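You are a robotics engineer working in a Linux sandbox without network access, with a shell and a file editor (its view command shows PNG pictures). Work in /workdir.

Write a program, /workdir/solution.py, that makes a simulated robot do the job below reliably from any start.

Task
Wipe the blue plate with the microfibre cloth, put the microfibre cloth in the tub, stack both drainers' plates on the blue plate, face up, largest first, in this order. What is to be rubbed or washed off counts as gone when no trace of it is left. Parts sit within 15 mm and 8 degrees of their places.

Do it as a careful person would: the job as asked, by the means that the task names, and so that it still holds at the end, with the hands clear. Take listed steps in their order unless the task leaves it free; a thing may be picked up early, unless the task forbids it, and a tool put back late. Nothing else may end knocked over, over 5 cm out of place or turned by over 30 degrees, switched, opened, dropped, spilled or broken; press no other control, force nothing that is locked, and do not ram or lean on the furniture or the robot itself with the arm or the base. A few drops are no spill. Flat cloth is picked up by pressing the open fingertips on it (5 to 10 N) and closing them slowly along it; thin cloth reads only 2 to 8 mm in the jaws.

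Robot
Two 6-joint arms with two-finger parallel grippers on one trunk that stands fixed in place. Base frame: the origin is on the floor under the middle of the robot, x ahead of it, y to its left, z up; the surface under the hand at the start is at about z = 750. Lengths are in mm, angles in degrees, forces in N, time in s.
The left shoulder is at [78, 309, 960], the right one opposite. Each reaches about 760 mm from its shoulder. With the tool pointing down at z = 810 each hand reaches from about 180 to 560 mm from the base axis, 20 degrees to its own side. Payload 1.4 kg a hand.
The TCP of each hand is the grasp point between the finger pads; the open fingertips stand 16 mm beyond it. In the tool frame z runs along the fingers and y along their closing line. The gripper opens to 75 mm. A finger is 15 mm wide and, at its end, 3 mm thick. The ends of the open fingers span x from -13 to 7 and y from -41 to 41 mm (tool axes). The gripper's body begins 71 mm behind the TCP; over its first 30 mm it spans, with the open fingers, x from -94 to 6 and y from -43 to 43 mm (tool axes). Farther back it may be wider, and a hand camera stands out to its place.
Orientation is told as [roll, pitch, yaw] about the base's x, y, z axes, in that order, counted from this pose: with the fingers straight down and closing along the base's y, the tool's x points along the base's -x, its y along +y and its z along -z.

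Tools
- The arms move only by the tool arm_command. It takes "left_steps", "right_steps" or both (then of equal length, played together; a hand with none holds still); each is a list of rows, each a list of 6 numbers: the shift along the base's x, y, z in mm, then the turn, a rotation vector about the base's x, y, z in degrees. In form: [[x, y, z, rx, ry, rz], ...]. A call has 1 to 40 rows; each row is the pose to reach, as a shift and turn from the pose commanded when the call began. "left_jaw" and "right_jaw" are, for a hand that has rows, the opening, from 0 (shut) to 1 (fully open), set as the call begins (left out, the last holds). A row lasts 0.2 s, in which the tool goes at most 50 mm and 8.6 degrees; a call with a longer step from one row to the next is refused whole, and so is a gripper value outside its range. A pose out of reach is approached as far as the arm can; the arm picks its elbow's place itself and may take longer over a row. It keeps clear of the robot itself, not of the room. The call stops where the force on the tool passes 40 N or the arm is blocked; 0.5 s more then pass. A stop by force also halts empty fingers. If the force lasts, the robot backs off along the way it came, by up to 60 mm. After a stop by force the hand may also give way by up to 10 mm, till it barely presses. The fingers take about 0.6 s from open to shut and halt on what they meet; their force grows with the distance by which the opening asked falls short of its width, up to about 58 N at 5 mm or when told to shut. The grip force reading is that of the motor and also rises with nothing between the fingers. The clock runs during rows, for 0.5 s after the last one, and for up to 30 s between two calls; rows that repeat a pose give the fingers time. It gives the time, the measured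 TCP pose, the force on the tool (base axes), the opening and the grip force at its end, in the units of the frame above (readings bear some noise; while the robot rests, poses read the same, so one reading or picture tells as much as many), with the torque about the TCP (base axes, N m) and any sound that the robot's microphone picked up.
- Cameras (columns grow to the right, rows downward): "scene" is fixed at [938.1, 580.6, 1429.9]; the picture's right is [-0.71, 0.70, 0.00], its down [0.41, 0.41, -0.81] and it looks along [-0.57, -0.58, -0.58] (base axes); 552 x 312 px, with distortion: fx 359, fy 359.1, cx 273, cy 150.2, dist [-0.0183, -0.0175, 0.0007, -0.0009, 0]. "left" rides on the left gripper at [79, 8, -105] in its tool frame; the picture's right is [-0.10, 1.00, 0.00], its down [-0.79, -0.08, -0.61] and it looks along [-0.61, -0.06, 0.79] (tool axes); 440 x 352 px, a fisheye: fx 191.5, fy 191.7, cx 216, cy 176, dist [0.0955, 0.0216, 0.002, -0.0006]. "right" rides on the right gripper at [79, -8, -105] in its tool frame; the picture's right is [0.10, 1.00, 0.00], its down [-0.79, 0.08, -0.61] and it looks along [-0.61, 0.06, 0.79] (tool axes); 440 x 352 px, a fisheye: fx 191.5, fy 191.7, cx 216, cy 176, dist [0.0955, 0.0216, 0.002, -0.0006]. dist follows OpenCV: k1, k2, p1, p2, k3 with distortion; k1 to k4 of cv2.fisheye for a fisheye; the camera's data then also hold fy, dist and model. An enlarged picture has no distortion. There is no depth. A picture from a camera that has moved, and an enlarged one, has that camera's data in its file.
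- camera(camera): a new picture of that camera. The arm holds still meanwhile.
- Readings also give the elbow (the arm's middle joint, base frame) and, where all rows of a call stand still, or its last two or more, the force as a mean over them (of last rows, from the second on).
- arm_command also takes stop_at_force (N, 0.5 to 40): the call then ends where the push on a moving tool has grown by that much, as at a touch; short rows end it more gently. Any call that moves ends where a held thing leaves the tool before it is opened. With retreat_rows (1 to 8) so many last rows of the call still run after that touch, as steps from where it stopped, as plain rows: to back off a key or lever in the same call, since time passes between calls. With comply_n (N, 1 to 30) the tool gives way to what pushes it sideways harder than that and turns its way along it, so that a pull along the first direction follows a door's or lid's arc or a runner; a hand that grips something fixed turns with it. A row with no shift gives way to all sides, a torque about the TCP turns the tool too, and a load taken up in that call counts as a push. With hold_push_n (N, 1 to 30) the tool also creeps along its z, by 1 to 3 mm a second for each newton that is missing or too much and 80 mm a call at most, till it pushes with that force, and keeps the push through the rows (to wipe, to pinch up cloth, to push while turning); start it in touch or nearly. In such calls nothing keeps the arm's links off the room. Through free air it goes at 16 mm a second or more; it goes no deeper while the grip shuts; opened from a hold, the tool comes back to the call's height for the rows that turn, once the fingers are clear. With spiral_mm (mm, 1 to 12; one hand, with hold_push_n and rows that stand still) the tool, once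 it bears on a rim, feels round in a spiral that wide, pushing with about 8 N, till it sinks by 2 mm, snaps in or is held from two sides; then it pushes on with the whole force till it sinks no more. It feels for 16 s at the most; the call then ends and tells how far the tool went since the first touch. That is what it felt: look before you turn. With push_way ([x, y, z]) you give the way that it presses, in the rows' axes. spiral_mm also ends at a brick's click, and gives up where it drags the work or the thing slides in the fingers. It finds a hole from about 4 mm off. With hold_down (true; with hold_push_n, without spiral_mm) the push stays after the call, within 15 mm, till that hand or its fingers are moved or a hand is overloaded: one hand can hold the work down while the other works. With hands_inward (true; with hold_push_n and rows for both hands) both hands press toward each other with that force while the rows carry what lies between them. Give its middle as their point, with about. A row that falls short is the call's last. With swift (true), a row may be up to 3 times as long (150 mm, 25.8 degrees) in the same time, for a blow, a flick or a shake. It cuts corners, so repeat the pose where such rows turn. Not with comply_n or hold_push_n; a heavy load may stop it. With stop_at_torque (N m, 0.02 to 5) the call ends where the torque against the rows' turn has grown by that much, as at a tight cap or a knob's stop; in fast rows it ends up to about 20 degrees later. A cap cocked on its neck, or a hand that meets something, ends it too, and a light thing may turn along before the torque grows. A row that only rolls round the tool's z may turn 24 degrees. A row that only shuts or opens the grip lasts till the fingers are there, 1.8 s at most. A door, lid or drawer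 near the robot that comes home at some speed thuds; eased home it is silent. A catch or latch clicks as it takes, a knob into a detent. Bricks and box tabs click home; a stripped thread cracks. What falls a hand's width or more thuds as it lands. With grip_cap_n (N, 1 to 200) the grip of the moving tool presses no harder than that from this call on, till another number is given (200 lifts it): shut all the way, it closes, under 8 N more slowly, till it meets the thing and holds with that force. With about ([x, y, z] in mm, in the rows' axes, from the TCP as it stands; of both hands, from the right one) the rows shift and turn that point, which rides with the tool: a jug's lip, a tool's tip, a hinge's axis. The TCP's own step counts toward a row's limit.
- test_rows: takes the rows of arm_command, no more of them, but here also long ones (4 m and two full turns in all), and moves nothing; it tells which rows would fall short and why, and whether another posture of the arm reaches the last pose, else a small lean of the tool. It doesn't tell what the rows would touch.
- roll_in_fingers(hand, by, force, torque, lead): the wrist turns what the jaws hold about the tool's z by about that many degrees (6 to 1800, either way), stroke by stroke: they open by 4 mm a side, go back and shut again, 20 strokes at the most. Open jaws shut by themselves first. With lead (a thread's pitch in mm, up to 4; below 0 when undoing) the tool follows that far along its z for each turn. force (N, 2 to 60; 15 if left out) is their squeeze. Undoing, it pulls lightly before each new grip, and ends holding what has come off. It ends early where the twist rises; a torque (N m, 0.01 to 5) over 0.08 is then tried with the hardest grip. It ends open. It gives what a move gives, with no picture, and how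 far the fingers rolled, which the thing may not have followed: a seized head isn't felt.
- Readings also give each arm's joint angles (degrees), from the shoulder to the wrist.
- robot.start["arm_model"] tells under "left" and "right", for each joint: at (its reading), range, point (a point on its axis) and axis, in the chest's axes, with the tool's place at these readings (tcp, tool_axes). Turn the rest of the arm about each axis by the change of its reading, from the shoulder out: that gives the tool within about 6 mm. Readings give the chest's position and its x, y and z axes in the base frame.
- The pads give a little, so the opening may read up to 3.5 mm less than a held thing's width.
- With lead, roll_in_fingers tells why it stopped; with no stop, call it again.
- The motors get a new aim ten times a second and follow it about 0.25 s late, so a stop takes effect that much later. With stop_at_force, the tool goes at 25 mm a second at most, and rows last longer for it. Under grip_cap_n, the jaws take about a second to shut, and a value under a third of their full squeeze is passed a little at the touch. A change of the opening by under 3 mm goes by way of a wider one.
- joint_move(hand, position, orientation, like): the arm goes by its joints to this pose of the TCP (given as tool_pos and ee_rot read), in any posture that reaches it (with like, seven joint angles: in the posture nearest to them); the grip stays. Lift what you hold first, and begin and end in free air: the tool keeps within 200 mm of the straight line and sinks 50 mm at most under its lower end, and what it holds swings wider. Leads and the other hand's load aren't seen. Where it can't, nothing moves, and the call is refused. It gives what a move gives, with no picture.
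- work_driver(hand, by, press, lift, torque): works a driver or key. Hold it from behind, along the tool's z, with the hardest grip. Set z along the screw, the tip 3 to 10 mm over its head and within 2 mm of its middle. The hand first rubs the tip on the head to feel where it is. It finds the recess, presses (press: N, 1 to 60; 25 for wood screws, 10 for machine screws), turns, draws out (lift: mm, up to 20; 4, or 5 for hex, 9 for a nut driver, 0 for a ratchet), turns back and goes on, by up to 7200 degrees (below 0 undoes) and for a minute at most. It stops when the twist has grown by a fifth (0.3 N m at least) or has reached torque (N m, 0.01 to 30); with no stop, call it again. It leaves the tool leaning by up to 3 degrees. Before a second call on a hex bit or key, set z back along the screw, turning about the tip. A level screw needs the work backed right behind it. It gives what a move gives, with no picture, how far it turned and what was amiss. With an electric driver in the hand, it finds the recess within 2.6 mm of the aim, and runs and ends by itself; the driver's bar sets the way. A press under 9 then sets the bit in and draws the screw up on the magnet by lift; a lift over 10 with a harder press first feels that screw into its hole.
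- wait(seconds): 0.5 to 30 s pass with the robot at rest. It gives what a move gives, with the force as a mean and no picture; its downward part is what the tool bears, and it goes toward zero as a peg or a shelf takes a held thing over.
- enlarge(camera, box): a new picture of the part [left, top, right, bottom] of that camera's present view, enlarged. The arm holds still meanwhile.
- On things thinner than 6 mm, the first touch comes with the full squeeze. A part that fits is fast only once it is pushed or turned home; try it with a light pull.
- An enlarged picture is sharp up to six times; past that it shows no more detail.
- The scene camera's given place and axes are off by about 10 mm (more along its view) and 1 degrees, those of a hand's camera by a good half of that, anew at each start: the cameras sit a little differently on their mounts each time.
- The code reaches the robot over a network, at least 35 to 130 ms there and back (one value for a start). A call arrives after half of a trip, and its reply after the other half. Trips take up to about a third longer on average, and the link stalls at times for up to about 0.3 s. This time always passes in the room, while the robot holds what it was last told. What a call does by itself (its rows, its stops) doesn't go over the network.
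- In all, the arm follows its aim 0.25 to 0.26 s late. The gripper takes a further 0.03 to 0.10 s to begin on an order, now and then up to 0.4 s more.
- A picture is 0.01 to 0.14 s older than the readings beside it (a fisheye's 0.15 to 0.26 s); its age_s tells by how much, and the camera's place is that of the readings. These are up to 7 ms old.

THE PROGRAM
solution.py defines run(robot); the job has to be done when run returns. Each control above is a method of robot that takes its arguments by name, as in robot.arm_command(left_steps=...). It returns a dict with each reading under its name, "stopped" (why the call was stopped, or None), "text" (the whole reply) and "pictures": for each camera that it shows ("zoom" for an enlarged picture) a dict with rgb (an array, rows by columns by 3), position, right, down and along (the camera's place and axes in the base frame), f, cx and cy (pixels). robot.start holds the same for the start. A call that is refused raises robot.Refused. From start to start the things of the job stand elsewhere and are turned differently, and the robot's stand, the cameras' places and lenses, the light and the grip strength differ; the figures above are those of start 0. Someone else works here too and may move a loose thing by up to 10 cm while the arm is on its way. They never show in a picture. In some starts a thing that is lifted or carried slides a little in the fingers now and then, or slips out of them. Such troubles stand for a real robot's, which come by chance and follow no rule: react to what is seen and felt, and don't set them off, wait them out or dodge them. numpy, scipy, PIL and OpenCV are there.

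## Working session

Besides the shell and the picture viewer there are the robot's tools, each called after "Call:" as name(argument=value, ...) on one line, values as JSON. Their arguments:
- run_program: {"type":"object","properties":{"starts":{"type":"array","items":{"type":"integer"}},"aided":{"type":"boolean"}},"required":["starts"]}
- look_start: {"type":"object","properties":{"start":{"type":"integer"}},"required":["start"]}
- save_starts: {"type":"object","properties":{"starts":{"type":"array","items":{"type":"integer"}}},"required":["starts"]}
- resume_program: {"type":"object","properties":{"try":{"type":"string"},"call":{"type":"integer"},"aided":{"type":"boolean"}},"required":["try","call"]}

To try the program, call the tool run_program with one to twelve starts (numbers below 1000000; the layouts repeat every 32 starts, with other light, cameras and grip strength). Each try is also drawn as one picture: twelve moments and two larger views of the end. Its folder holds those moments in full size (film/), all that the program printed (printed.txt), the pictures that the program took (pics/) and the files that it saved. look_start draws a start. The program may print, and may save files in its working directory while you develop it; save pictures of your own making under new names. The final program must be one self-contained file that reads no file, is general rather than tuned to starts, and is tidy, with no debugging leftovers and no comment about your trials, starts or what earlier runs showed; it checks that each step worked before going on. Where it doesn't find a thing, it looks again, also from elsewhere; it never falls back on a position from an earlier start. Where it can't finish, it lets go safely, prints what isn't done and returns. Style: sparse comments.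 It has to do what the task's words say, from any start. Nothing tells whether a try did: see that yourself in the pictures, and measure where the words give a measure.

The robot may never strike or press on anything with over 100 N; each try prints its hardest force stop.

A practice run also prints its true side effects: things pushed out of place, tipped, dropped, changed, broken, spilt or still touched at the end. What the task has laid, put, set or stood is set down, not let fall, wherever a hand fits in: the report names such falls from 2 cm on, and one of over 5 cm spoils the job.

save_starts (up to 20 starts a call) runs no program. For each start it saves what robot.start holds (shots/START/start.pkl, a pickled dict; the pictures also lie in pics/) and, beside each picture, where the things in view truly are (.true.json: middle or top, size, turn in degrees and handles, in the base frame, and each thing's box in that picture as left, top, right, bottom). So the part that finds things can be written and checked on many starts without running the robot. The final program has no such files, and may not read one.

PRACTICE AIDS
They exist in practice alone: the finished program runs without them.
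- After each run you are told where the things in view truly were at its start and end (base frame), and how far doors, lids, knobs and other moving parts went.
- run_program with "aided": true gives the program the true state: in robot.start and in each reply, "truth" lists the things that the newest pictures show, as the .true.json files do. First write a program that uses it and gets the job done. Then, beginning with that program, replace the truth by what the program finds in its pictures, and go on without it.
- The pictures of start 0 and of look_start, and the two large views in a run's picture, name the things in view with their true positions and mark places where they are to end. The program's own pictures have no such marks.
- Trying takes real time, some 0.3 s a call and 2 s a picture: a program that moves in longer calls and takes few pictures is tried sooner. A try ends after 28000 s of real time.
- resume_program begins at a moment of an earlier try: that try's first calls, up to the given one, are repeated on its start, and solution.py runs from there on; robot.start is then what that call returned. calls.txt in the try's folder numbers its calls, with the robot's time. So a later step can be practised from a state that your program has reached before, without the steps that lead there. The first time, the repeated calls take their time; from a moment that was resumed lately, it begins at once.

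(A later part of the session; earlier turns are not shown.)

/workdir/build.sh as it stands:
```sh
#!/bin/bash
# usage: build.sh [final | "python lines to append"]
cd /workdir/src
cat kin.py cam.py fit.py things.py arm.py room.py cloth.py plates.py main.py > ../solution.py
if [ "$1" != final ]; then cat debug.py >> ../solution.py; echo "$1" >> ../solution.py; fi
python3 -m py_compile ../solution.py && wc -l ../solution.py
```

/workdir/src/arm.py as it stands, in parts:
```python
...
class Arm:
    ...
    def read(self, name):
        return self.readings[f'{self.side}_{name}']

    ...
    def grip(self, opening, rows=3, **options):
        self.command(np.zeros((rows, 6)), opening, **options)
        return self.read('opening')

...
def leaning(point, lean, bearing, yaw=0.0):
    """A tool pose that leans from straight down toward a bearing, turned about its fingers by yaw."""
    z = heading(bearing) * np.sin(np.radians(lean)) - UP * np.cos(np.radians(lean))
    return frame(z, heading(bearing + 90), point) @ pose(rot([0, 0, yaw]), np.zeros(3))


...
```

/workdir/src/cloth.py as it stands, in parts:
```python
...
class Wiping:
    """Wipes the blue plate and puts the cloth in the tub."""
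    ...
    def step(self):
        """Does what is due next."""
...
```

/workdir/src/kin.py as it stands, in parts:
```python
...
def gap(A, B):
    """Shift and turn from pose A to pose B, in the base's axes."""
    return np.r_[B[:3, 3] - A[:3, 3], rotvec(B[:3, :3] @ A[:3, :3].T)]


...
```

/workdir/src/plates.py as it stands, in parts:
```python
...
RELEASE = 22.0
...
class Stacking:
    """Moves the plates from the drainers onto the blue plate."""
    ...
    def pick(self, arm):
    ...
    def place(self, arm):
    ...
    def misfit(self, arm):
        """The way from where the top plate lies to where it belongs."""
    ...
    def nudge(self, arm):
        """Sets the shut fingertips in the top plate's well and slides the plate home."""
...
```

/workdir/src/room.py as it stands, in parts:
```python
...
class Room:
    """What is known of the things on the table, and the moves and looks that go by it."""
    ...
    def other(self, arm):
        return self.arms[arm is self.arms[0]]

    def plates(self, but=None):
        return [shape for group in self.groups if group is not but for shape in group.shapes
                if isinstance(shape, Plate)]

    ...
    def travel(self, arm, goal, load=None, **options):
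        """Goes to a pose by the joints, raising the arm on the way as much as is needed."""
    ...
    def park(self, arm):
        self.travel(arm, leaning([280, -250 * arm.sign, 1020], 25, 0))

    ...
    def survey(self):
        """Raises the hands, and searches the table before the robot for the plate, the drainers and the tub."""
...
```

```bash
cd /workdir; cat src/room.py src/main.py src/debug.py
```

```text
# ---------------------------------------------------------------- seeing the table and moving over it

class Room:
    """What is known of the things on the table, and the moves and looks that go by it."""

    def __init__(self, robot):
        self.robot = robot
        readings = dict(robot.start)
        self.arms = [Arm(robot, side, readings) for side in ('left', 'right')]
        self.stack, self.tub = blue_plate(), tub()
        self.racks = {arm: drainer(arm.side) for arm in self.arms}
        self.groups = []
        self.scene_offsets = {}

    def other(self, arm):
        return self.arms[arm is self.arms[0]]

    def plates(self, but=None):
        return [shape for group in self.groups if group is not but for shape in group.shapes
                if isinstance(shape, Plate)]

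    def obstacles(self, spare=()):
        parts = [part for group in self.groups for part in group.shapes + group.fittings if part not in spare]
        return cKDTree(np.vstack([np.zeros(3)] + [part.body() for part in parts]))

    @staticmethod
    def slack(arm, q, obstacles, load=None):
        """Millimetres to the nearest thing in this posture, a degree to a joint limit counting as three."""
        margin = arm.chain.margin(q)
        if margin < 0:
            return 3 * margin - 30
        T, centres, radii = arm.balls(q)
        if load:
            extra = load(T)
            centres, radii = np.vstack([centres, extra]), np.r_[radii, np.zeros(len(extra))]
        return min(3 * margin, (np.minimum(obstacles.query(centres)[0], centres[:, 2] - TABLE) - radii).min())

    def choose(self, arm, options, spare=(), load=None, enough=25):
        """The best of several (cost, poses): cheap, within reach and clear of things."""
        obstacles = self.obstacles(spare)
        best, worth, room = None, -np.inf, -np.inf
        for cost, poses in sorted(options, key=lambda option: option[0]):
            if enough - cost <= worth:
                break
            least = min(self.slack(arm, arm.solve(T), obstacles, load) for T in poses)
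            if min(least, enough) - cost > worth:
                best, worth, room = poses, min(least, enough) - cost, least
        if room < -3:
            raise Trouble(f'no room for the {arm.side} hand')
        return best

    def stance(self, arm, point, radius=0.0):
        """The most upright pose in which the hand can work within a radius about a point, and above it."""
        ahead = azimuth(point - arm.chain.base)
        shifts = [np.zeros(3), 60 * UP] + [radius * heading(ahead + a) for a in range(0, 360, 60) if radius]
        options = [(lean / 3 + abs(turn) / 10, [leaning(point + shift, lean, ahead + turn) for shift in shifts])
                   for lean in range(5, 60, 5) for turn in range(-70, 71, 10)]
        return self.choose(arm, options, self.stack.shapes + self.tub.shapes)[0]

    def travel(self, arm, goal, load=None, **options):
        """Goes to a pose by the joints, raising the arm on the way as much as is needed."""
        start, end = arm.q, arm.solve(goal)
        if arm.chain.margin(end) < 0:
            raise Trouble(f'out of the {arm.side} hand\'s reach')
        obstacles, t = self.obstacles(), np.linspace(0, 1, 21)[1:, None]
        best, least = None, np.inf
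        for shoulder in (0, 5, 10, 16, 24):
            for elbow in (0, 12, -12):
                for first, last in ((0, 1), (0.25, 1), (0, 0.75), (0.25, 0.75)):
                    cost = shoulder + abs(elbow) / 2 + 8 * (1 + first - last)
                    if cost >= least:
                        continue
                    bump = np.minimum(1, 3.5 * np.minimum(t, 1 - t)) * [0, -shoulder, elbow, 0, 0, 0]
                    route = start + (end - start) * np.clip((t - first) / (last - first), 0, 1) + bump
                    slack = np.array([self.slack(arm, q, obstacles, load) for q in route])
                    cost += (np.maximum(0, 40 - slack) ** 2).sum() / 25
                    if cost < least:
                        best, least = route, cost
        arm.follow([arm.balls(q)[0] for q in best[:-1]] + [goal], **options)

    def park(self, arm):
        self.travel(arm, leaning([280, -250 * arm.sign, 1020], 25, 0))

    def face(self, arm, target, distance, side=0.0, load=None, **options):
        """Brings the hand's camera before a point; `side` turns the direction that it is seen from."""
        ahead = azimuth(target - arm.chain.base) + side
        views = [(lean / 4 + abs(turn) / 4 + further / 8, [vantage(arm, target, distance + further, lean, ahead + turn)])
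                 for lean in range(5, 60, 10) for turn in range(-45, 46, 15) for further in (0, 50, 100)]
        self.travel(arm, self.choose(arm, views, load=load, enough=40)[0], load, **options)

    def sight(self, arm, group, doubt=1.0, stray=3.0, own=(), screens=(), view=None, good=0.65):
        """Fits a group to a picture and corrects both its place and the hand's. Searches widely if need be.

        doubt scales how far the hand may be off, stray is how far the group may be, and `own` are the freedoms
        of its single shapes. Gives each shape's share that was found, or None.
        """
        view = view or arm.look()
        eye, best = view.T[:3, 3], None
        for scale, reach, loose, tries in ((doubt, stray, 1, 3000), (1.0, stray, 2.5, 9000), (1.0, 65, 1, 9000)):
            freedoms = [(spin(2.5 * scale * way, eye), None) for way in np.eye(3)]
            freedoms += [(slide(7 * scale * way), None) for way in np.eye(3)]
            freedoms += [(slide(reach * way), None) for way in np.eye(3)[:2]]
            freedoms += [(spin(min(reach / 3, 9) * UP, group.middle), None)]
            freedoms += [(loose * twist, which) for twist, which in own]
            fit = Fit(view, group.shapes, freedoms, self.plates(but=group) + list(screens), tries)
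            if best is None or fit.score > best.score + 0.05:
                best = fit
            if best.score > good:
                break
        if best.score < 0.45:
            return None
        back = inv(best.motion(np.s_[:6])[0])
        shapes = [shape.at(back @ M) for shape, M in zip(group.shapes, best.motion())]
        group.move(back @ best.motion(np.s_[:9])[0]).shapes = shapes
        arm.correct(back, group)
        view.T = back @ view.T
        return best.found

    def find(self, arm, group, load=None, **options):
        """Sights a group from where the hand is, or else from other sides."""
        for side in (0, -35, 35, None):
            found = self.sight(arm, group, **options)
            if found is not None:
                return found
            if side is None:
                raise Trouble(f'the {group.name} is not to be seen')
            self.face(arm, group.middle + 40 * UP, 380, side, load)
            options.update(doubt=1.0, view=None, screens=())

    def overview(self, group):
        """How far from its place the fixed camera sees a group, or None."""
        view = View(self.robot.camera(camera='scene')['pictures']['scene'])
        offset = self.scene_offsets.get(group.name, np.zeros(3))
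        view.T = shifted(view.T, -offset)
        freedoms = [slide([50, 0, 0]), slide([0, 50, 0]), spin(6 * UP, group.middle)]
        fit = Fit(view, group.shapes, [(twist, None) for twist in freedoms])
        return offset + apply(fit.motion()[0], group.middle) - group.middle if fit.score > 0.35 else None

    def mark(self, arm, group):
        """Sights a group from close by, and has the fixed camera note it for when the hand's view is blocked."""
        self.face(arm, group.middle + 20 * UP, 290, jaw=75)
        self.find(arm, group, stray=8)
        offset = self.overview(group)
        if offset is not None:
            self.scene_offsets[group.name] = offset

    def has_moved(self, group):
        """Whether the fixed camera sees a marked group elsewhere now; if so, its place is put right."""
        offset = self.overview(group) if group.name in self.scene_offsets else None
        if offset is None or np.linalg.norm(offset - self.scene_offsets[group.name]) < 8:
            return False
        group.move(pose(np.eye(3), offset - self.scene_offsets[group.name]))
        return True

    def survey(self):
        """Raises the hands, and searches the table before the robot for the plate, the drainers and the tub."""
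        for arm in self.arms:
            if arm.T[2, 3] < 980:
                arm.follow([shifted(arm.T, UP * (990 - arm.T[2, 3]))], jaw=75)
            arm.follow([leaning([280, -170 * arm.sign, 1020], 25, 0)], jaw=75)
            arm.calibrate()
        left = self.arms[0]
        wanted = [(left, self.stack, 470, 0, 0), (left, self.tub, 610, 230, 0)]
        wanted[1:1] = [(arm, self.racks[arm], 390, -310 * arm.sign, 90 * arm.sign) for arm in self.arms]
        for arm, group, x, y, yaw in wanted:
            self.find(arm, group.move(pose(rot(yaw * UP), [x, y, TABLE]) @ inv(group.T)), stray=65)
            self.groups.append(group)
        self.find(self.other(left), self.stack, stray=8)

    def cloth_patch(self, view, height):
        """The points of a level plane behind which a picture shows the cloth, with their depths inside that patch."""
        for rack in self.racks.values():
            for part in rack.shapes + rack.fittings:
                view.cover(part.outline(12), 4)
        rgb, shown, points = view.plan([500, 0, height], 1100, 3)
        r, g, b = np.moveaxis(cv2.GaussianBlur(rgb, (0, 0), 1) + 1.0, -1, 0)
        yellow, grey = b < 0.55 * g, (g < 85) & (b < 1.2 * g)
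        mask = shown & (g > 0.76 * r) & (g < 1.25 * r) & (yellow | grey) & (np.abs(points[..., 0] - 520) < 260)
        mask = cv2.morphologyEx(mask.astype(np.uint8), cv2.MORPH_CLOSE, np.ones((3, 3)))
        mask = cv2.morphologyEx(mask, cv2.MORPH_OPEN, np.ones((5, 5)))
        count, labels = cv2.connectedComponents(mask)
        votes = np.bincount(labels.ravel(), (mask * (1 + 4 * yellow)).ravel(), count)
        patch = (labels == votes.argmax()) & (mask > 0)
        if patch.sum() * 9 < 2500:
            return None
        return points[patch], cv2.distanceTransform(patch.astype(np.uint8), cv2.DIST_L2, 3)[patch]


def run(robot):
    room = Room(robot)
    wiping, stacking = Wiping(room), Stacking(room)
    room.survey()
    for _ in range(8 if CLOTH else 0):
        if wiping.stowed:
            break
        try:
            wiping.step()
        except Trouble as trouble:
            print(trouble)
    if PLATES:
        room.park(room.arms[1])
        while any(rack.shapes for rack in room.racks.values()):
            stacking.step()
    for arm in room.arms:
        room.park(arm)


import pickle, traceback, time as _time, functools
np.set_printoptions(precision=1, suppress=True, linewidth=200)
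_LOG, _TXT, _ST = [], open('trace.txt', 'w'), dict(depth=0, calls=0, room=None, names=[])
def _say(*a):
    r = _ST['room']; t = r.arms[0].readings['time'] if r else 0
    print('%6.1f c%-3d' % (t, _ST['calls']) + ' ' * _ST['depth'], *a, file=_TXT, flush=True)
def _truth(name, near=None):
    ts = [t for t in _ST['room'].arms[0].readings.get('truth') or [] if t['name'] == name]
    if not ts: return None
    return ts[0] if near is None else min(ts, key=lambda t: np.linalg.norm(np.array(t['centre']) - near))
def _tr():
    st = _ST.get('stacking'); out = ''
    k = _ST.get('kind')
    if k is not None:
        arm = st.arm; b = _truth('blue plate')
        if st.held is not None: _ST['near'] = st.held.at(arm.T).centre
        elif 'pick' not in _ST['names']: _ST['near'] = st.room.stack.middle + 200 * UP
        t = _truth(k.name, _ST['near'])
        if t:
            _ST['near'] = np.array(t['centre'])
            out = 'T:%s %s tilt %s' % (k.name[:5], np.array(t['centre']) - (np.array(b['centre']) * LEVEL if b else 0), t['tilt'])
    else:
        t = _truth('microfibre cloth'); b = _truth('blue plate')
        if t: out = 'T:cloth %s top %s blue %s' % (t['centre'], t.get('top_z'), b and b['centre'][:2])
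    return out
def _wrap(cls, name, after=None):
    f = getattr(cls, name)
    @functools.wraps(f)
    def g(self, *a, **k):
        if cls.__name__ == 'Stacking': _ST['stacking'] = self
        if name == 'pick' and a:
            p = self.room.racks[a[0]].shapes[0]; _ST['kind'], _ST['near'] = p.kind, p.centre
        (name in ('stance', 'overview', 'has_moved', 'approach', 'sight_held')) or _say('>', name, *[getattr(x, 'side', None) or getattr(x, 'name', None) or '' for x in a]); _ST['depth'] += 1; _ST['names'].append(name)
        try:
            r = f(self, *a, **k)
            if after: _say('<', name, after(self, r, *a))
            return r
        except Exception as e:
            _say('!!', name, repr(e)); raise
        finally:
            _ST['depth'] -= 1; _ST['names'].pop()
    setattr(cls, name, g)
_init = Room.__init__
def _i(self, robot): _init(self, robot); _ST['room'] = self
Room.__init__ = _i
_cmd = Arm.command
def _c(self, rows, jaw=None, **o):
    T0 = self.T; r = _cmd(self, rows, jaw, **o); _ST['calls'] += 1
    txt = [l for l in self.readings['text'].split('\n') if any(w in l for w in ('reach', 'sound', 'heard', 'thud', 'clear of', 'slid', 'slip'))]
    _say(self.side[0], 'n%d' % len(rows), '' if jaw is None else 'jaw%d' % jaw, 'push' if 'hold_push_n' in o else '', self.T[:3, 3].round(), 'lag', (np.array(rows[-1][:3]) - gap(T0, self.T)[:3]).round(),
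         'op', self.read('opening'), 'F', np.round(self.read('contact_force')), _tr(), r or '', *txt)
    return r
Arm.command = _c
_look = Arm.look
def _l(self): _ST['calls'] += 1; v = _look(self); _ST['view'] = v; return v
Arm.look = _l
def _keep(name, view, *sets):
    d = {k: v for k, v in view.__dict__.items() if k != 'edges'}; d['clear'] = d['clear'].copy()
    _LOG.append((name, d, sets))
    with open('log.pkl', 'ab') as f: pickle.dump(_LOG[-1], f)
_fit = Fit.__init__
def _f(self, view, shapes, freedoms, screens=(), tries=3000):
    _fit(self, view, shapes, freedoms, screens, tries)
    new = [s.at(M) for s, M in zip(shapes, self.motion())]
    name = '/'.join(_ST['names'][-2:])
    _say('fit#%d' % len(_LOG), name, '%.2f' % self.score, self.found, 'x', self.x[:9], '' if tries == 3000 else 'WIDE')
    _keep(name + ' %.2f' % self.score, view, [s.outline(60) for s in new], [s.outline(60) for s in shapes])
Fit.__init__ = _f
_patch = Room.cloth_patch
def _p(self, view, height):
    r = _patch(self, view, height)
    _say('patch#%d' % len(_LOG), None if r is None else (len(r[0]) * 9, np.average(r[0], 0, r[1])), _tr())
    _keep('patch', view, [] if r is None else [r[0][::5]]); return r
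Room.cloth_patch = _p
_mag = Arm.magnify
_ov = Room.overview
def _o(self, g): _ST['calls'] += 1; return _ov(self, g)
Room.overview = _o
def _m(self, points):
    z = _mag(self, points); _ST['calls'] += 1; _say('zoom#%d' % len(_LOG)); _keep('zoom', z, [points]); return z
Arm.magnify = _m
def _stack(self, r, *a):
    s = self.room.stack.shapes
    return '%s top-under %s n %s top z %.1f %s' % (r, s[-1].centre - s[-2].centre, s[-1].normal[:2] * 57.3, s[-1].centre[2], _tr())
for _n in 'survey park face mark'.split(): _wrap(Room, _n)
for _n in 'overview has_moved'.split(): _wrap(Room, _n, lambda s, r, *a: r)
for _n in 'take wipe aside lay'.split(): _wrap(Wiping, _n)
for _n in 'crumbs in_tub'.split(): _wrap(Wiping, _n, lambda s, r, *a: r)
_wrap(Room, 'stance', lambda s, r, *a: 'lean %.0f bearing %.0f' % (np.degrees(np.arccos(-r[2, 2])), azimuth(-r[:3, 0])))
for _n in 'pick lift place release nudge'.split(): _wrap(Stacking, _n)
_wrap(Stacking, 'approach', lambda s, r, *a: r)
_wrap(Stacking, 'sight_held', lambda s, r, *a: 'centre %s slope %.1f pivot %.1f depth %.1f' % (s.held.centre, np.degrees(np.arcsin(-s.held.normal[2])), np.degrees(np.arctan2(s.held.centre[0], np.hypot(*s.held.centre[1:]))), s.held.kind.radius - np.linalg.norm(np.cross(s.held.centre, s.held.normal)) + 16))
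_wrap(Stacking, 'misfit', _stack)
_run = run
def run(robot):
    try: _run(robot)
    except Exception: _say(traceback.format_exc()); print(traceback.format_exc()[-400:])
```

```bash
cd /workdir; cat src/cloth.py
```

```text
# ---------------------------------------------------------------- the cloth

CARRY = TABLE + 190
PRESS = dict(hold_push_n=5, push_way=[0, 0, -1])


def hanging(T):
    """Points that stand for the cloth hanging from a hand."""
    return T[:3, 3] + [radius * heading(a) - drop * UP for radius, drop in ((45, 40), (55, 100))
                       for a in range(0, 360, 45)]


def specks(rgb, where):
    """The number of small pale spots in a part of a picture: spots that no bright streak runs through."""
    tones = np.log(cv2.GaussianBlur(rgb.astype(np.float32), (0, 0), 1.2) + 15)
    ground = np.zeros_like(tones)
    for angle in range(0, 180, 15):
        ends = np.rint(12 + np.outer([-12, 12], heading(angle)[:2])).astype(int).tolist()
        streak = cv2.line(np.zeros((25, 25), np.uint8), *map(tuple, ends), 1)
        ground = np.maximum(ground, cv2.morphologyEx(tones, cv2.MORPH_OPEN, streak))
    red, green, blue = np.moveaxis(tones - ground, -1, 0)
    return cv2.connectedComponents((where & (red + green > 0.16) & (red > blue)).astype(np.uint8))[0] - 1


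class Wiping:
    """Wipes the blue plate and puts the cloth in the tub."""

    def __init__(self, room):
        self.room = room
        self.holder = None
        self.spot = None
        self.wipes = 0
        self.clean = self.wiped = self.stowed = False

    def locate(self, arm):
        """The middle of the cloth as this hand sees it now, or None."""
        patch = self.room.cloth_patch(arm.look(), TABLE + 28)
        return None if patch is None else np.average(patch[0], 0, patch[1])

    def floor(self, point):
        """The point of the table, the plate's well or the tub's floor under a point."""
        for group, radius, height in ((self.room.stack, 110, BLUE.floor), (self.room.tub, 100, 4)):
            if np.linalg.norm((point - group.middle) * LEVEL) < radius:
                return point * LEVEL + (TABLE + height) * UP
        return point * LEVEL + TABLE * UP

    def reaches(self, arm, point):
        try:
            self.room.stance(arm, self.floor(point) + 30 * UP)
        except Trouble:
            return False
        return True

    def above(self, arm, T, height):
        """A pose at that height over T, leaning as little more as the arm needs."""
        point, way = T[:3, 3] * LEVEL + height * UP, azimuth(-T[:3, 0])
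        lean, back = np.degrees(np.arccos(-T[2, 2])), unit((arm.chain.base - T[:3, 3]) * LEVEL)
        options = [(more / 2 + near / 2, [leaning(point + near * back, lean + more, way)])
                   for more in range(0, 45, 5) for near in (0, 20, 40)]
        return self.room.choose(arm, options)[0]

    def search(self):
        """Finds the cloth with either hand, from where they are and then from over the table."""
        for y in (None, 0, 200):
            for arm in self.room.arms[::-1]:
                if y is not None:
                    self.room.face(arm, np.array([560, -y * arm.sign, TABLE]), 400)
                spot = self.locate(arm)
                if y is not None:
                    self.room.park(arm)
                if spot is not None:
                    return spot
        raise Trouble('the cloth is not to be seen')

    def take(self):
        """Pinches up the cloth, if possible with the hand that is to use it next."""
        room = self.room
        spot = self.search() if self.spot is None else self.spot
        self.spot = None
        arm = room.arms[not self.wiped]
        if not self.reaches(arm, spot):
            arm = room.other(arm)
        room.park(room.other(arm))
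        room.mark(arm, self.target(arm))
        for _ in range(4):
            room.face(arm, spot, 240)
            before, spot = spot, self.locate(arm)
            if spot is None:
                raise Trouble('the cloth is gone from its place')
            if np.linalg.norm(spot - before) < 35:
                break
        T = self.room.stance(arm, self.floor(spot) + 30 * UP)
        room.travel(arm, shifted(T, 60 * UP))
        arm.follow([T], speed=15)
        arm.command(np.zeros((6, 6)), **PRESS)
        arm.grip(0, 2, grip_cap_n=18)
        arm.grip(0, 2, grip_cap_n=200)
        self.holder = arm
        self.rise(arm, T)

    def rise(self, arm, T):
        """Takes the push off the cloth and lifts it."""
        arm.follow([shifted(arm.T, 90 * UP)], speed=25)
        arm.follow([self.above(arm, T, CARRY)], speed=25)
        self.check_grip(arm)

    def check_grip(self, arm):
        if arm.read('opening') < 1.2:
            self.holder = None
            raise Trouble('the cloth is not in the hand')

    def target(self, arm):
        """Where this hand brings the cloth. Only the left one reaches the tub, so it takes over on the plate."""
        return self.room.tub if self.wiped and arm.side == 'left' else self.room.stack

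    def lower(self, arm, height, radius=0.0, short=0.0):
        """Brings the hanging cloth over the middle of its target, and down till the hand is at that height."""
        room, group = self.room, self.target(arm)
        arm.expect(group)
        for _ in range(4):
            back = unit((arm.chain.base - group.middle) * LEVEL)
            T = self.room.stance(arm, group.middle * LEVEL + short * back + height * UP, radius)
            room.travel(arm, self.above(arm, T, CARRY), hanging, speed=28)
            self.check_grip(arm)
            if not room.has_moved(group):
                break
        arm.follow([shifted(T, 70 * UP), T], speed=20)
        return T

    def wipe(self, arm):
        """Rubs the plate's well in spirals. The soft arm strays under the push, so each one is centred anew."""
        T = self.lower(arm, TABLE + 36, 50)
        for radius, rows in ((30, 24), (48, 40), (-50, 40)):
            t = np.linspace(0, 1, rows + 1)[1:]
            radii = np.interp(t, (0, 0.2, 0.6, 0.85, 1), (0, abs(radius), abs(radius), 12, 0))
            centring = (T[:3, 3] - arm.T[:3, 3]) * LEVEL
            arm.command([np.r_[centring * min(1, 8 * s) + r * heading(np.sign(radius) * 1080 * s), 0, 0, 0]
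                         for r, s in zip(radii, t)], **PRESS)
        self.rise(arm, T)

    def crumbs(self, arm):
        """How many pale specks this hand's camera sees in the blue plate's well."""
        room = self.room
        room.find(arm, room.stack, stray=10)
        well = Plate(BLUE._replace(radius=75), room.stack.middle + BLUE.floor * UP, UP)
        rgb, shown, points = arm.magnify(well.outline(24)).plan(well.centre, 150, 0.5)
        return specks(rgb, shown & (np.linalg.norm(points - well.centre, axis=-1) < 62))

    def aside(self, arm):
        """Holds the cloth beside the plate, where it does not hide it."""
        middle = self.room.stack.middle * LEVEL + CARRY * UP
        options = [(abs(way - 75) / 5 + lean / 5, [leaning(middle + 190 * heading(-way * arm.sign), lean, 0)])
                   for way in range(30, 190, 15) for lean in range(20, 60, 10)]
        self.room.travel(arm, self.room.choose(arm, options, load=hanging)[0], hanging, speed=28)

    def lay(self, arm):
        T = self.lower(arm, TABLE + 52, short=15)
        self.holder, self.spot = None, T[:3, 3]
        arm.grip(75, 2)
        arm.follow([shifted(T, 60 * UP), self.above(arm, T, CARRY)], speed=20)

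    def in_tub(self, arm):
        """Whether all that is seen of the cloth can lie within the tub's rim, however high it stands."""
        room = self.room
        room.face(arm, room.tub.middle + 30 * UP, 280)
        view = arm.look()
        room.find(arm, room.tub, view=view)
        patch = room.cloth_patch(view, TABLE + TUB_SIZE[2])
        if patch is None:
            self.spot = None
            return False
        self.spot = np.average(patch[0], 0, patch[1])
        rays = view.T[:3, 3] - patch[0]
        places = [apply(inv(room.tub.T), patch[0] + rays * (rise / rays[:, 2:])) for rise in (0, 15, 30)]
        return (np.abs(places)[..., :2] < TUB_SIZE[:2] / 2 + 5).all(-1).any(0).mean() > 0.97

    def step(self):
        """Does what is due next."""
        room, arm = self.room, self.holder
        if arm is None:
            self.take()
        elif not self.wiped:
            self.wipe(arm)
            self.aside(arm)
            self.wipes += 1
            self.clean = self.crumbs(room.other(arm)) == 0
            self.wiped = self.clean or self.wipes == 3
        else:
            self.lay(arm)
            self.stowed = self.target(arm) is room.tub and self.in_tub(arm)
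```

```bash
cd /workdir; cat src/plates.py
```

```text
# ---------------------------------------------------------------- the plates

RELEASE = 22.0
# how steeply the fingers point down as they offer a plate, and as they slip out from under it without dragging it
PITCH, STEEP = 35.0, 56.0


def grasp(arm, plate, outward):
    """The tool pose that holds a plate's wall where the direction `outward` meets its rim."""
    slope = np.radians(plate.kind.slope)
    wall = outward * np.cos(slope) + plate.normal * np.sin(slope)
    rim = plate.centre + plate.kind.radius * outward
    return frame(-wall, arm.sign * plate.normal, rim - wall * (plate.kind.grip - TIPS))


def wobble(plate, k, shift, tilt):
    """Freedoms of a plate that lies on another, as shape number k."""
    return ([(slide(size * way), k) for size, way in zip((shift, shift, 0.3 * shift), np.eye(3))]
            + [(spin(tilt * way, plate.centre), k) for way in np.eye(3)[:2]])


def headroom(points, plates):
    """How far the points are above the faces of the plates under them."""
    gaps = [points[:, 2].min() - TABLE]
    for plate in plates:
        height = (points - plate.centre) @ plate.normal
        inward = plate.kind.radius - np.linalg.norm(np.cross(points - plate.centre, plate.normal), axis=1)
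        gaps.extend((height + inward * np.tan(np.radians(plate.kind.slope)))[inward > -3])
    return min(gaps)


def lower_finger(arm, T):
    """Points along the outside of the finger under a plate, once it has opened, from its tip on."""
    runs = np.arange(0, 66, 3.0)
    sides = -arm.sign * (RELEASE / 2 + np.interp(runs, (0, 25, 69), (2.7, 8.2, 24)))
    return apply(T, np.column_stack([0 * runs, sides, TIPS - runs]))


def steepened(arm, T):
    R = T[:3, :3] @ rot([arm.sign * max(0, STEEP - np.degrees(np.arcsin(-T[2, 2]))), 0, 0])
    return pose(R, lower_finger(arm, T)[0] - lower_finger(arm, pose(R, np.zeros(3)))[0])


class Stacking:
    """Moves the plates from the drainers onto the blue plate."""

    def __init__(self, room):
        self.room = room
        self.arm = room.arms[0]
        self.held = None

    def load(self, T):
        return apply(T, self.held.body())

    def sight_rack(self, arm, doubt):
        rack = self.room.racks[arm]
        own = []
        for k, plate in enumerate(rack.shapes):
            level, up = plate.slopes()
            own += [(slide(3 * doubt * level), k), (spin(1.5 * doubt * up, plate.centre), k),
                    (spin(doubt * level, plate.centre - plate.kind.radius * up), k)]
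        found = self.room.find(arm, rack, doubt=doubt, stray=3 * doubt, own=own)
        if found[0] < 0.35:
            raise Trouble(f'the {rack.shapes[0].kind.name} is not in its place')

    def rack_grasp(self, arm):
        plate = self.room.racks[arm].shapes[0]
        level, up = plate.slopes()
        options = []
        for angle in range(0, 45, 5):
            T = grasp(arm, plate, up * np.cos(np.radians(angle)) - level * np.sin(np.radians(angle)))
            options.append((abs(angle - plate.kind.radius / 6) / 2, [T, backed(T, 45)]))
        return self.room.choose(arm, options, [plate], enough=15)[0]

    def pick(self, arm):
        room, rack = self.room, self.room.racks[arm]
        arm.expect(rack)
        for _ in range(3):
            before, T = rack.middle.copy(), self.rack_grasp(arm)
            front = unit(rack.shapes[0].normal * LEVEL)
            views = [(turn / 2, [shifted(backed(T, 80), 60 * front) @ pose(rot([0, -turn, 0]), np.zeros(3))])
                     for turn in range(0, 40, 5)]
            room.travel(arm, room.choose(arm, views)[0], jaw=22)
            self.sight_rack(arm, 1.0)
            if np.linalg.norm(rack.middle - before) < 20:
                break
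        depth = rack.shapes[0].kind.grip
        T = backed(self.rack_grasp(arm), depth + 18)
        arm.follow([shifted(T, 10 * UP), T], speed=25)
        self.sight_rack(arm, 0.4)
        T = self.rack_grasp(arm)
        arm.follow([backed(T, depth + 6)], speed=15)
        arm.settle(backed(T, depth + 6))
        arm.follow([T], speed=12)
        arm.settle(T, 2.5)
        if not 1 < arm.grip(0, 4) < 6.5:
            arm.grip(22)
            arm.follow([backed(arm.T, 50)], speed=15)
            raise Trouble(f'the {rack.shapes[0].kind.name} was not gripped')
        plate = rack.shapes.pop(0)
        self.held = plate.at(inv(T))
        self.lift(arm, plate, T)

    def lift(self, arm, plate, T):
        """Draws the plate up out of its slot, till it is clear of those before it."""
        level, up = plate.slopes()
        tops = [other.centre[2] + other.kind.radius * up[2] for other in self.room.racks[arm].shapes]
        rise = (max(tops + [TABLE + 45]) - TABLE + 35) / up[2]
        options = []
        for turn in range(0, 50, 5):
            for ahead in (0, 25, 50):
                path = []
                for t in np.linspace(0, 1, 7):
                    R = rot(np.cross(level, up) * turn * t)
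                    centre = plate.centre + up * (20 + (rise - 20) * t) + level * ahead * t + 2 * plate.normal
                    path.append(pose(R, centre - R @ plate.centre) @ T)
                options.append((turn / 2 + ahead / 25, path))
        arm.follow(self.room.choose(arm, options), speed=25, turn=5)

    def sight_held(self, arm, view, doubt):
        """Measures how the plate sits in the fingers."""
        T = arm.T
        (x, y, z), point = T[:3, :3].T, T[:3, 3]
        for scale in (doubt, 3.0):
            freedoms = [spin(4 * min(scale, 1) * x, point), spin(7 * scale * y, point), spin(3 * min(scale, 1) * z, point),
                        slide(3 * scale * z), slide(2 * scale * x), slide(1.2 * min(scale, 1) * y)]
            fit = Fit(view, [self.held.at(T)], [(twist, None) for twist in freedoms])
            if fit.score > 0.55:
                self.held = self.held.at(inv(T) @ fit.motion()[0] @ T)
                return
        raise Trouble(f'the {self.held.kind.name} is not seen in the hand')

    def seat(self, kind, under):
        """Where a plate belongs on another: in its middle, but drawn toward the middle of the whole stack."""
        inward = (self.room.stack.middle - under.centre) * LEVEL
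        inward *= min(1, (2 + 0.3 * (under.kind.radius - kind.radius)) / (np.linalg.norm(inward) + 1e-6))
        return Plate(kind, under.centre + inward + (under.kind.floor - under.kind.height + kind.height) * UP, UP)

    def resting(self):
        return self.seat(self.held.kind, self.room.stack.shapes[-1])

    def offered(self, bearing, tilt):
        """The tool pose that holds the plate at its resting place, its far edge tilted down."""
        in_hand = frame(self.held.normal, -self.held.centre, self.held.centre)
        return frame(UP, -heading(bearing), self.resting().centre) @ pose(rot([tilt, 0, 0]), np.zeros(3)) @ inv(in_hand)

    def approach(self, arm):
        """The bearing and the least tilt with which the arm can set the plate down."""
        options, ways = [], {}
        for tilt in PITCH - self.held.kind.slope + np.arange(0, 22, 3):
            dip = self.held.kind.radius * np.sin(np.radians(tilt))
            for bearing in range(-30, 91, 5):
                T = self.offered(bearing * arm.sign, tilt)
                poses = [shifted(T, -0.4 * dip * UP), shifted(T, 90 * UP), backed(steepened(arm, T), 30)]
                options.append((1.2 * tilt + abs(bearing - 35) / 20, poses))
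                ways[id(poses)] = bearing * arm.sign, tilt
        return ways[id(self.room.choose(arm, options, self.room.stack.shapes, enough=22))]

    def sight_stack(self, arm, doubt, view, screens=()):
        stack = self.room.stack
        own = wobble(stack.shapes[-1], -1, 1.5, 0.4) if len(stack.shapes) > 1 else []
        self.room.find(arm, stack, self.load, doubt=doubt, stray=3 * doubt, own=own, screens=screens, view=view)

    def place(self, arm):
        room, stack, kind = self.room, self.room.stack, self.held.kind
        self.sight_held(arm, arm.look(), 1.0)
        arm.expect(stack)
        for _ in range(3):
            before = stack.middle.copy()
            bearing, tilt = self.approach(arm)
            dip = kind.radius * np.sin(np.radians(tilt))
            hover = shifted(self.offered(bearing, tilt), (dip + 70) * UP)
            room.travel(arm, hover, self.load, speed=28, turn=5.5)
            view = arm.look()
            self.sight_held(arm, view, 0.7)
            self.sight_stack(arm, 1.0, view, [self.held.at(arm.T)])
            if np.linalg.norm(stack.middle - before) < 20:
                break
        arm.follow([shifted(self.offered(bearing, tilt), (dip + 28) * UP)], speed=15)
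        view = arm.look()
        self.sight_held(arm, view, 0.5)
        self.sight_stack(arm, 0.4, view, [self.held.at(arm.T)])
        T = self.offered(bearing, tilt)
        T = shifted(T, max(1 - headroom(lower_finger(arm, T), stack.shapes), 0.85 * dip - 2) * UP)
        arm.follow([shifted(T, 11 * UP)], speed=12)
        arm.follow([T], speed=8)
        self.release(arm, T)

    def release(self, arm, T):
        """With the plate's far edge resting, lets its near edge down on the lower finger and slips out from under it."""
        stack = self.room.stack
        T, back, path, rise = steepened(arm, T), -unit(T[:3, 2] * LEVEL), [], -np.inf
        for run in (3, 11, 19, 27, 35):
            rise = max(rise + 2, 2 - headroom(lower_finger(arm, shifted(T, run * back)), stack.shapes))
            path.append(shifted(T, run * back + rise * UP))
        stack.shapes.append(self.resting())
        self.held = None
        arm.grip(RELEASE, 2)
        arm.follow(path, speed=8, turn=4)
        arm.follow([shifted(backed(arm.T, 15), 55 * UP)], speed=25)

    def misfit(self, arm):
        """The way from where the top plate lies to where it belongs."""
        stack = self.room.stack
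        own = wobble(stack.shapes[-1], -1, 7, 2)
        if len(stack.shapes) > 2:
            own += wobble(stack.shapes[-2], -2, 1.5, 0.4)
        if self.room.find(arm, stack, doubt=0.8, own=own, good=0.8)[-1] < 0.4:
            raise Trouble(f'the {stack.shapes[-1].kind.name} is not on the stack')
        under, top = stack.shapes[-2:]
        return (self.seat(top.kind, under).centre - top.centre) * LEVEL

    def nudge(self, arm):
        """Sets the shut fingertips in the top plate's well and slides the plate home."""
        room = self.room
        for height in (45, -12):
            way = self.misfit(arm)
            top = room.stack.shapes[-1]
            point = top.centre - (top.kind.height - top.kind.floor) * top.normal + 0.2 * top.kind.radius * unit(way)
            T = room.stance(arm, point + TIPS * UP, 15)
            T = backed(pose(T[:3, :3], point), TIPS)
            if height > 0:
                room.travel(arm, shifted(T, height * UP), jaw=0)
        arm.follow([shifted(T, 8 * UP)], speed=12)
        arm.settle(shifted(T, 8 * UP), 2.5)
        goal = arm.T[:3, 3] + way
        arm.follow([shifted(arm.T, -22 * UP)], speed=8)
        for _ in range(3):
            way = (goal - arm.T[:3, 3]) * LEVEL
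            if np.linalg.norm(way) > 2:
                arm.follow([shifted(arm.T, way)], speed=6)
        arm.follow([shifted(arm.T, 70 * UP)], speed=20)

    def step(self):
        """Stacks the largest of the plates that are left."""
        room = self.room
        arm = max((arm for arm in (self.arm, room.other(self.arm)) if room.racks[arm].shapes),
                  key=lambda arm: room.racks[arm].shapes[0].kind.radius)
        if arm is not self.arm:
            room.park(self.arm)
        self.arm = arm
        self.pick(arm)
        self.place(arm)
        for _ in range(3):
            if np.linalg.norm(self.misfit(arm)) < 7:
                break
            self.nudge(arm)
```

```bash
cd /workdir; cp -r src src_v15; python3 - <<'EOF'
import re
p='src/plates.py'; s=open(p).read()
s=s.replace("""        self.held = None

    def load(self, T):""","""        self.held = None
        self.nudges = None

    @property
    def done(self):
        return self.held is None and self.nudges is None and not any(rack.shapes for rack in self.room.racks.values())

    def load(self, T):""")
i=s.index("    def step(self):")
s=s[:i]+'''    def step(self):
        """Does what is due next."""
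        room = self.room
        if self.held is not None:
            self.place(self.arm)
        elif self.nudges is not None:
            if np.linalg.norm(self.misfit(self.arm)) < 7 or self.nudges == 3:
                self.nudges = None
            else:
                self.nudges += 1
                self.nudge(self.arm)
        else:
            arm = max((arm for arm in (self.arm, room.other(self.arm)) if room.racks[arm].shapes),
                      key=lambda arm: room.racks[arm].shapes[0].kind.radius)
            room.park(room.other(arm))
            self.arm = arm
            self.pick(arm)
'''
s=s.replace("""        self.held = None
        arm.grip(RELEASE, 2)""","""        self.held, self.nudges = None, 0
        arm.grip(RELEASE, 2)""")
open(p,'w').write(s)
p='src/room.py'; s=open(p).read()
s=s.replace("""        self.travel(arm, leaning([280, -250 * arm.sign, 1020], 25, 0))
""","""        T = leaning([280, -250 * arm.sign, 1020], 25, 0)
        if np.linalg.norm(gap(arm.T, T)) > 30:
            self.travel(arm, T)
""")
open(p,'w').write(s)
p='src/cloth.py'; s=open(p).read()
s=s.replace("self.clean = self.wiped = self.stowed = False","self.clean = self.wiped = self.done = False").replace("self.stowed = self.target","self.done = self.target")
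open(p,'w').write(s)
open('src/main.py','w').write('''

def work(room, job):
    troubles = 0
    while not job.done and troubles < 5:
        try:
            job.step()
        except (Trouble, room.robot.Refused) as trouble:
            print(trouble)
            troubles += 1


def run(robot):
    room = Room(robot)
    wiping, stacking = Wiping(room), Stacking(room)
    room.survey()
    work(room, wiping)
    work(room, stacking)
    for arm in room.arms:
        room.park(arm)
''')
EOF
./build.sh ""
```

```text
1353 ../solution.py
```

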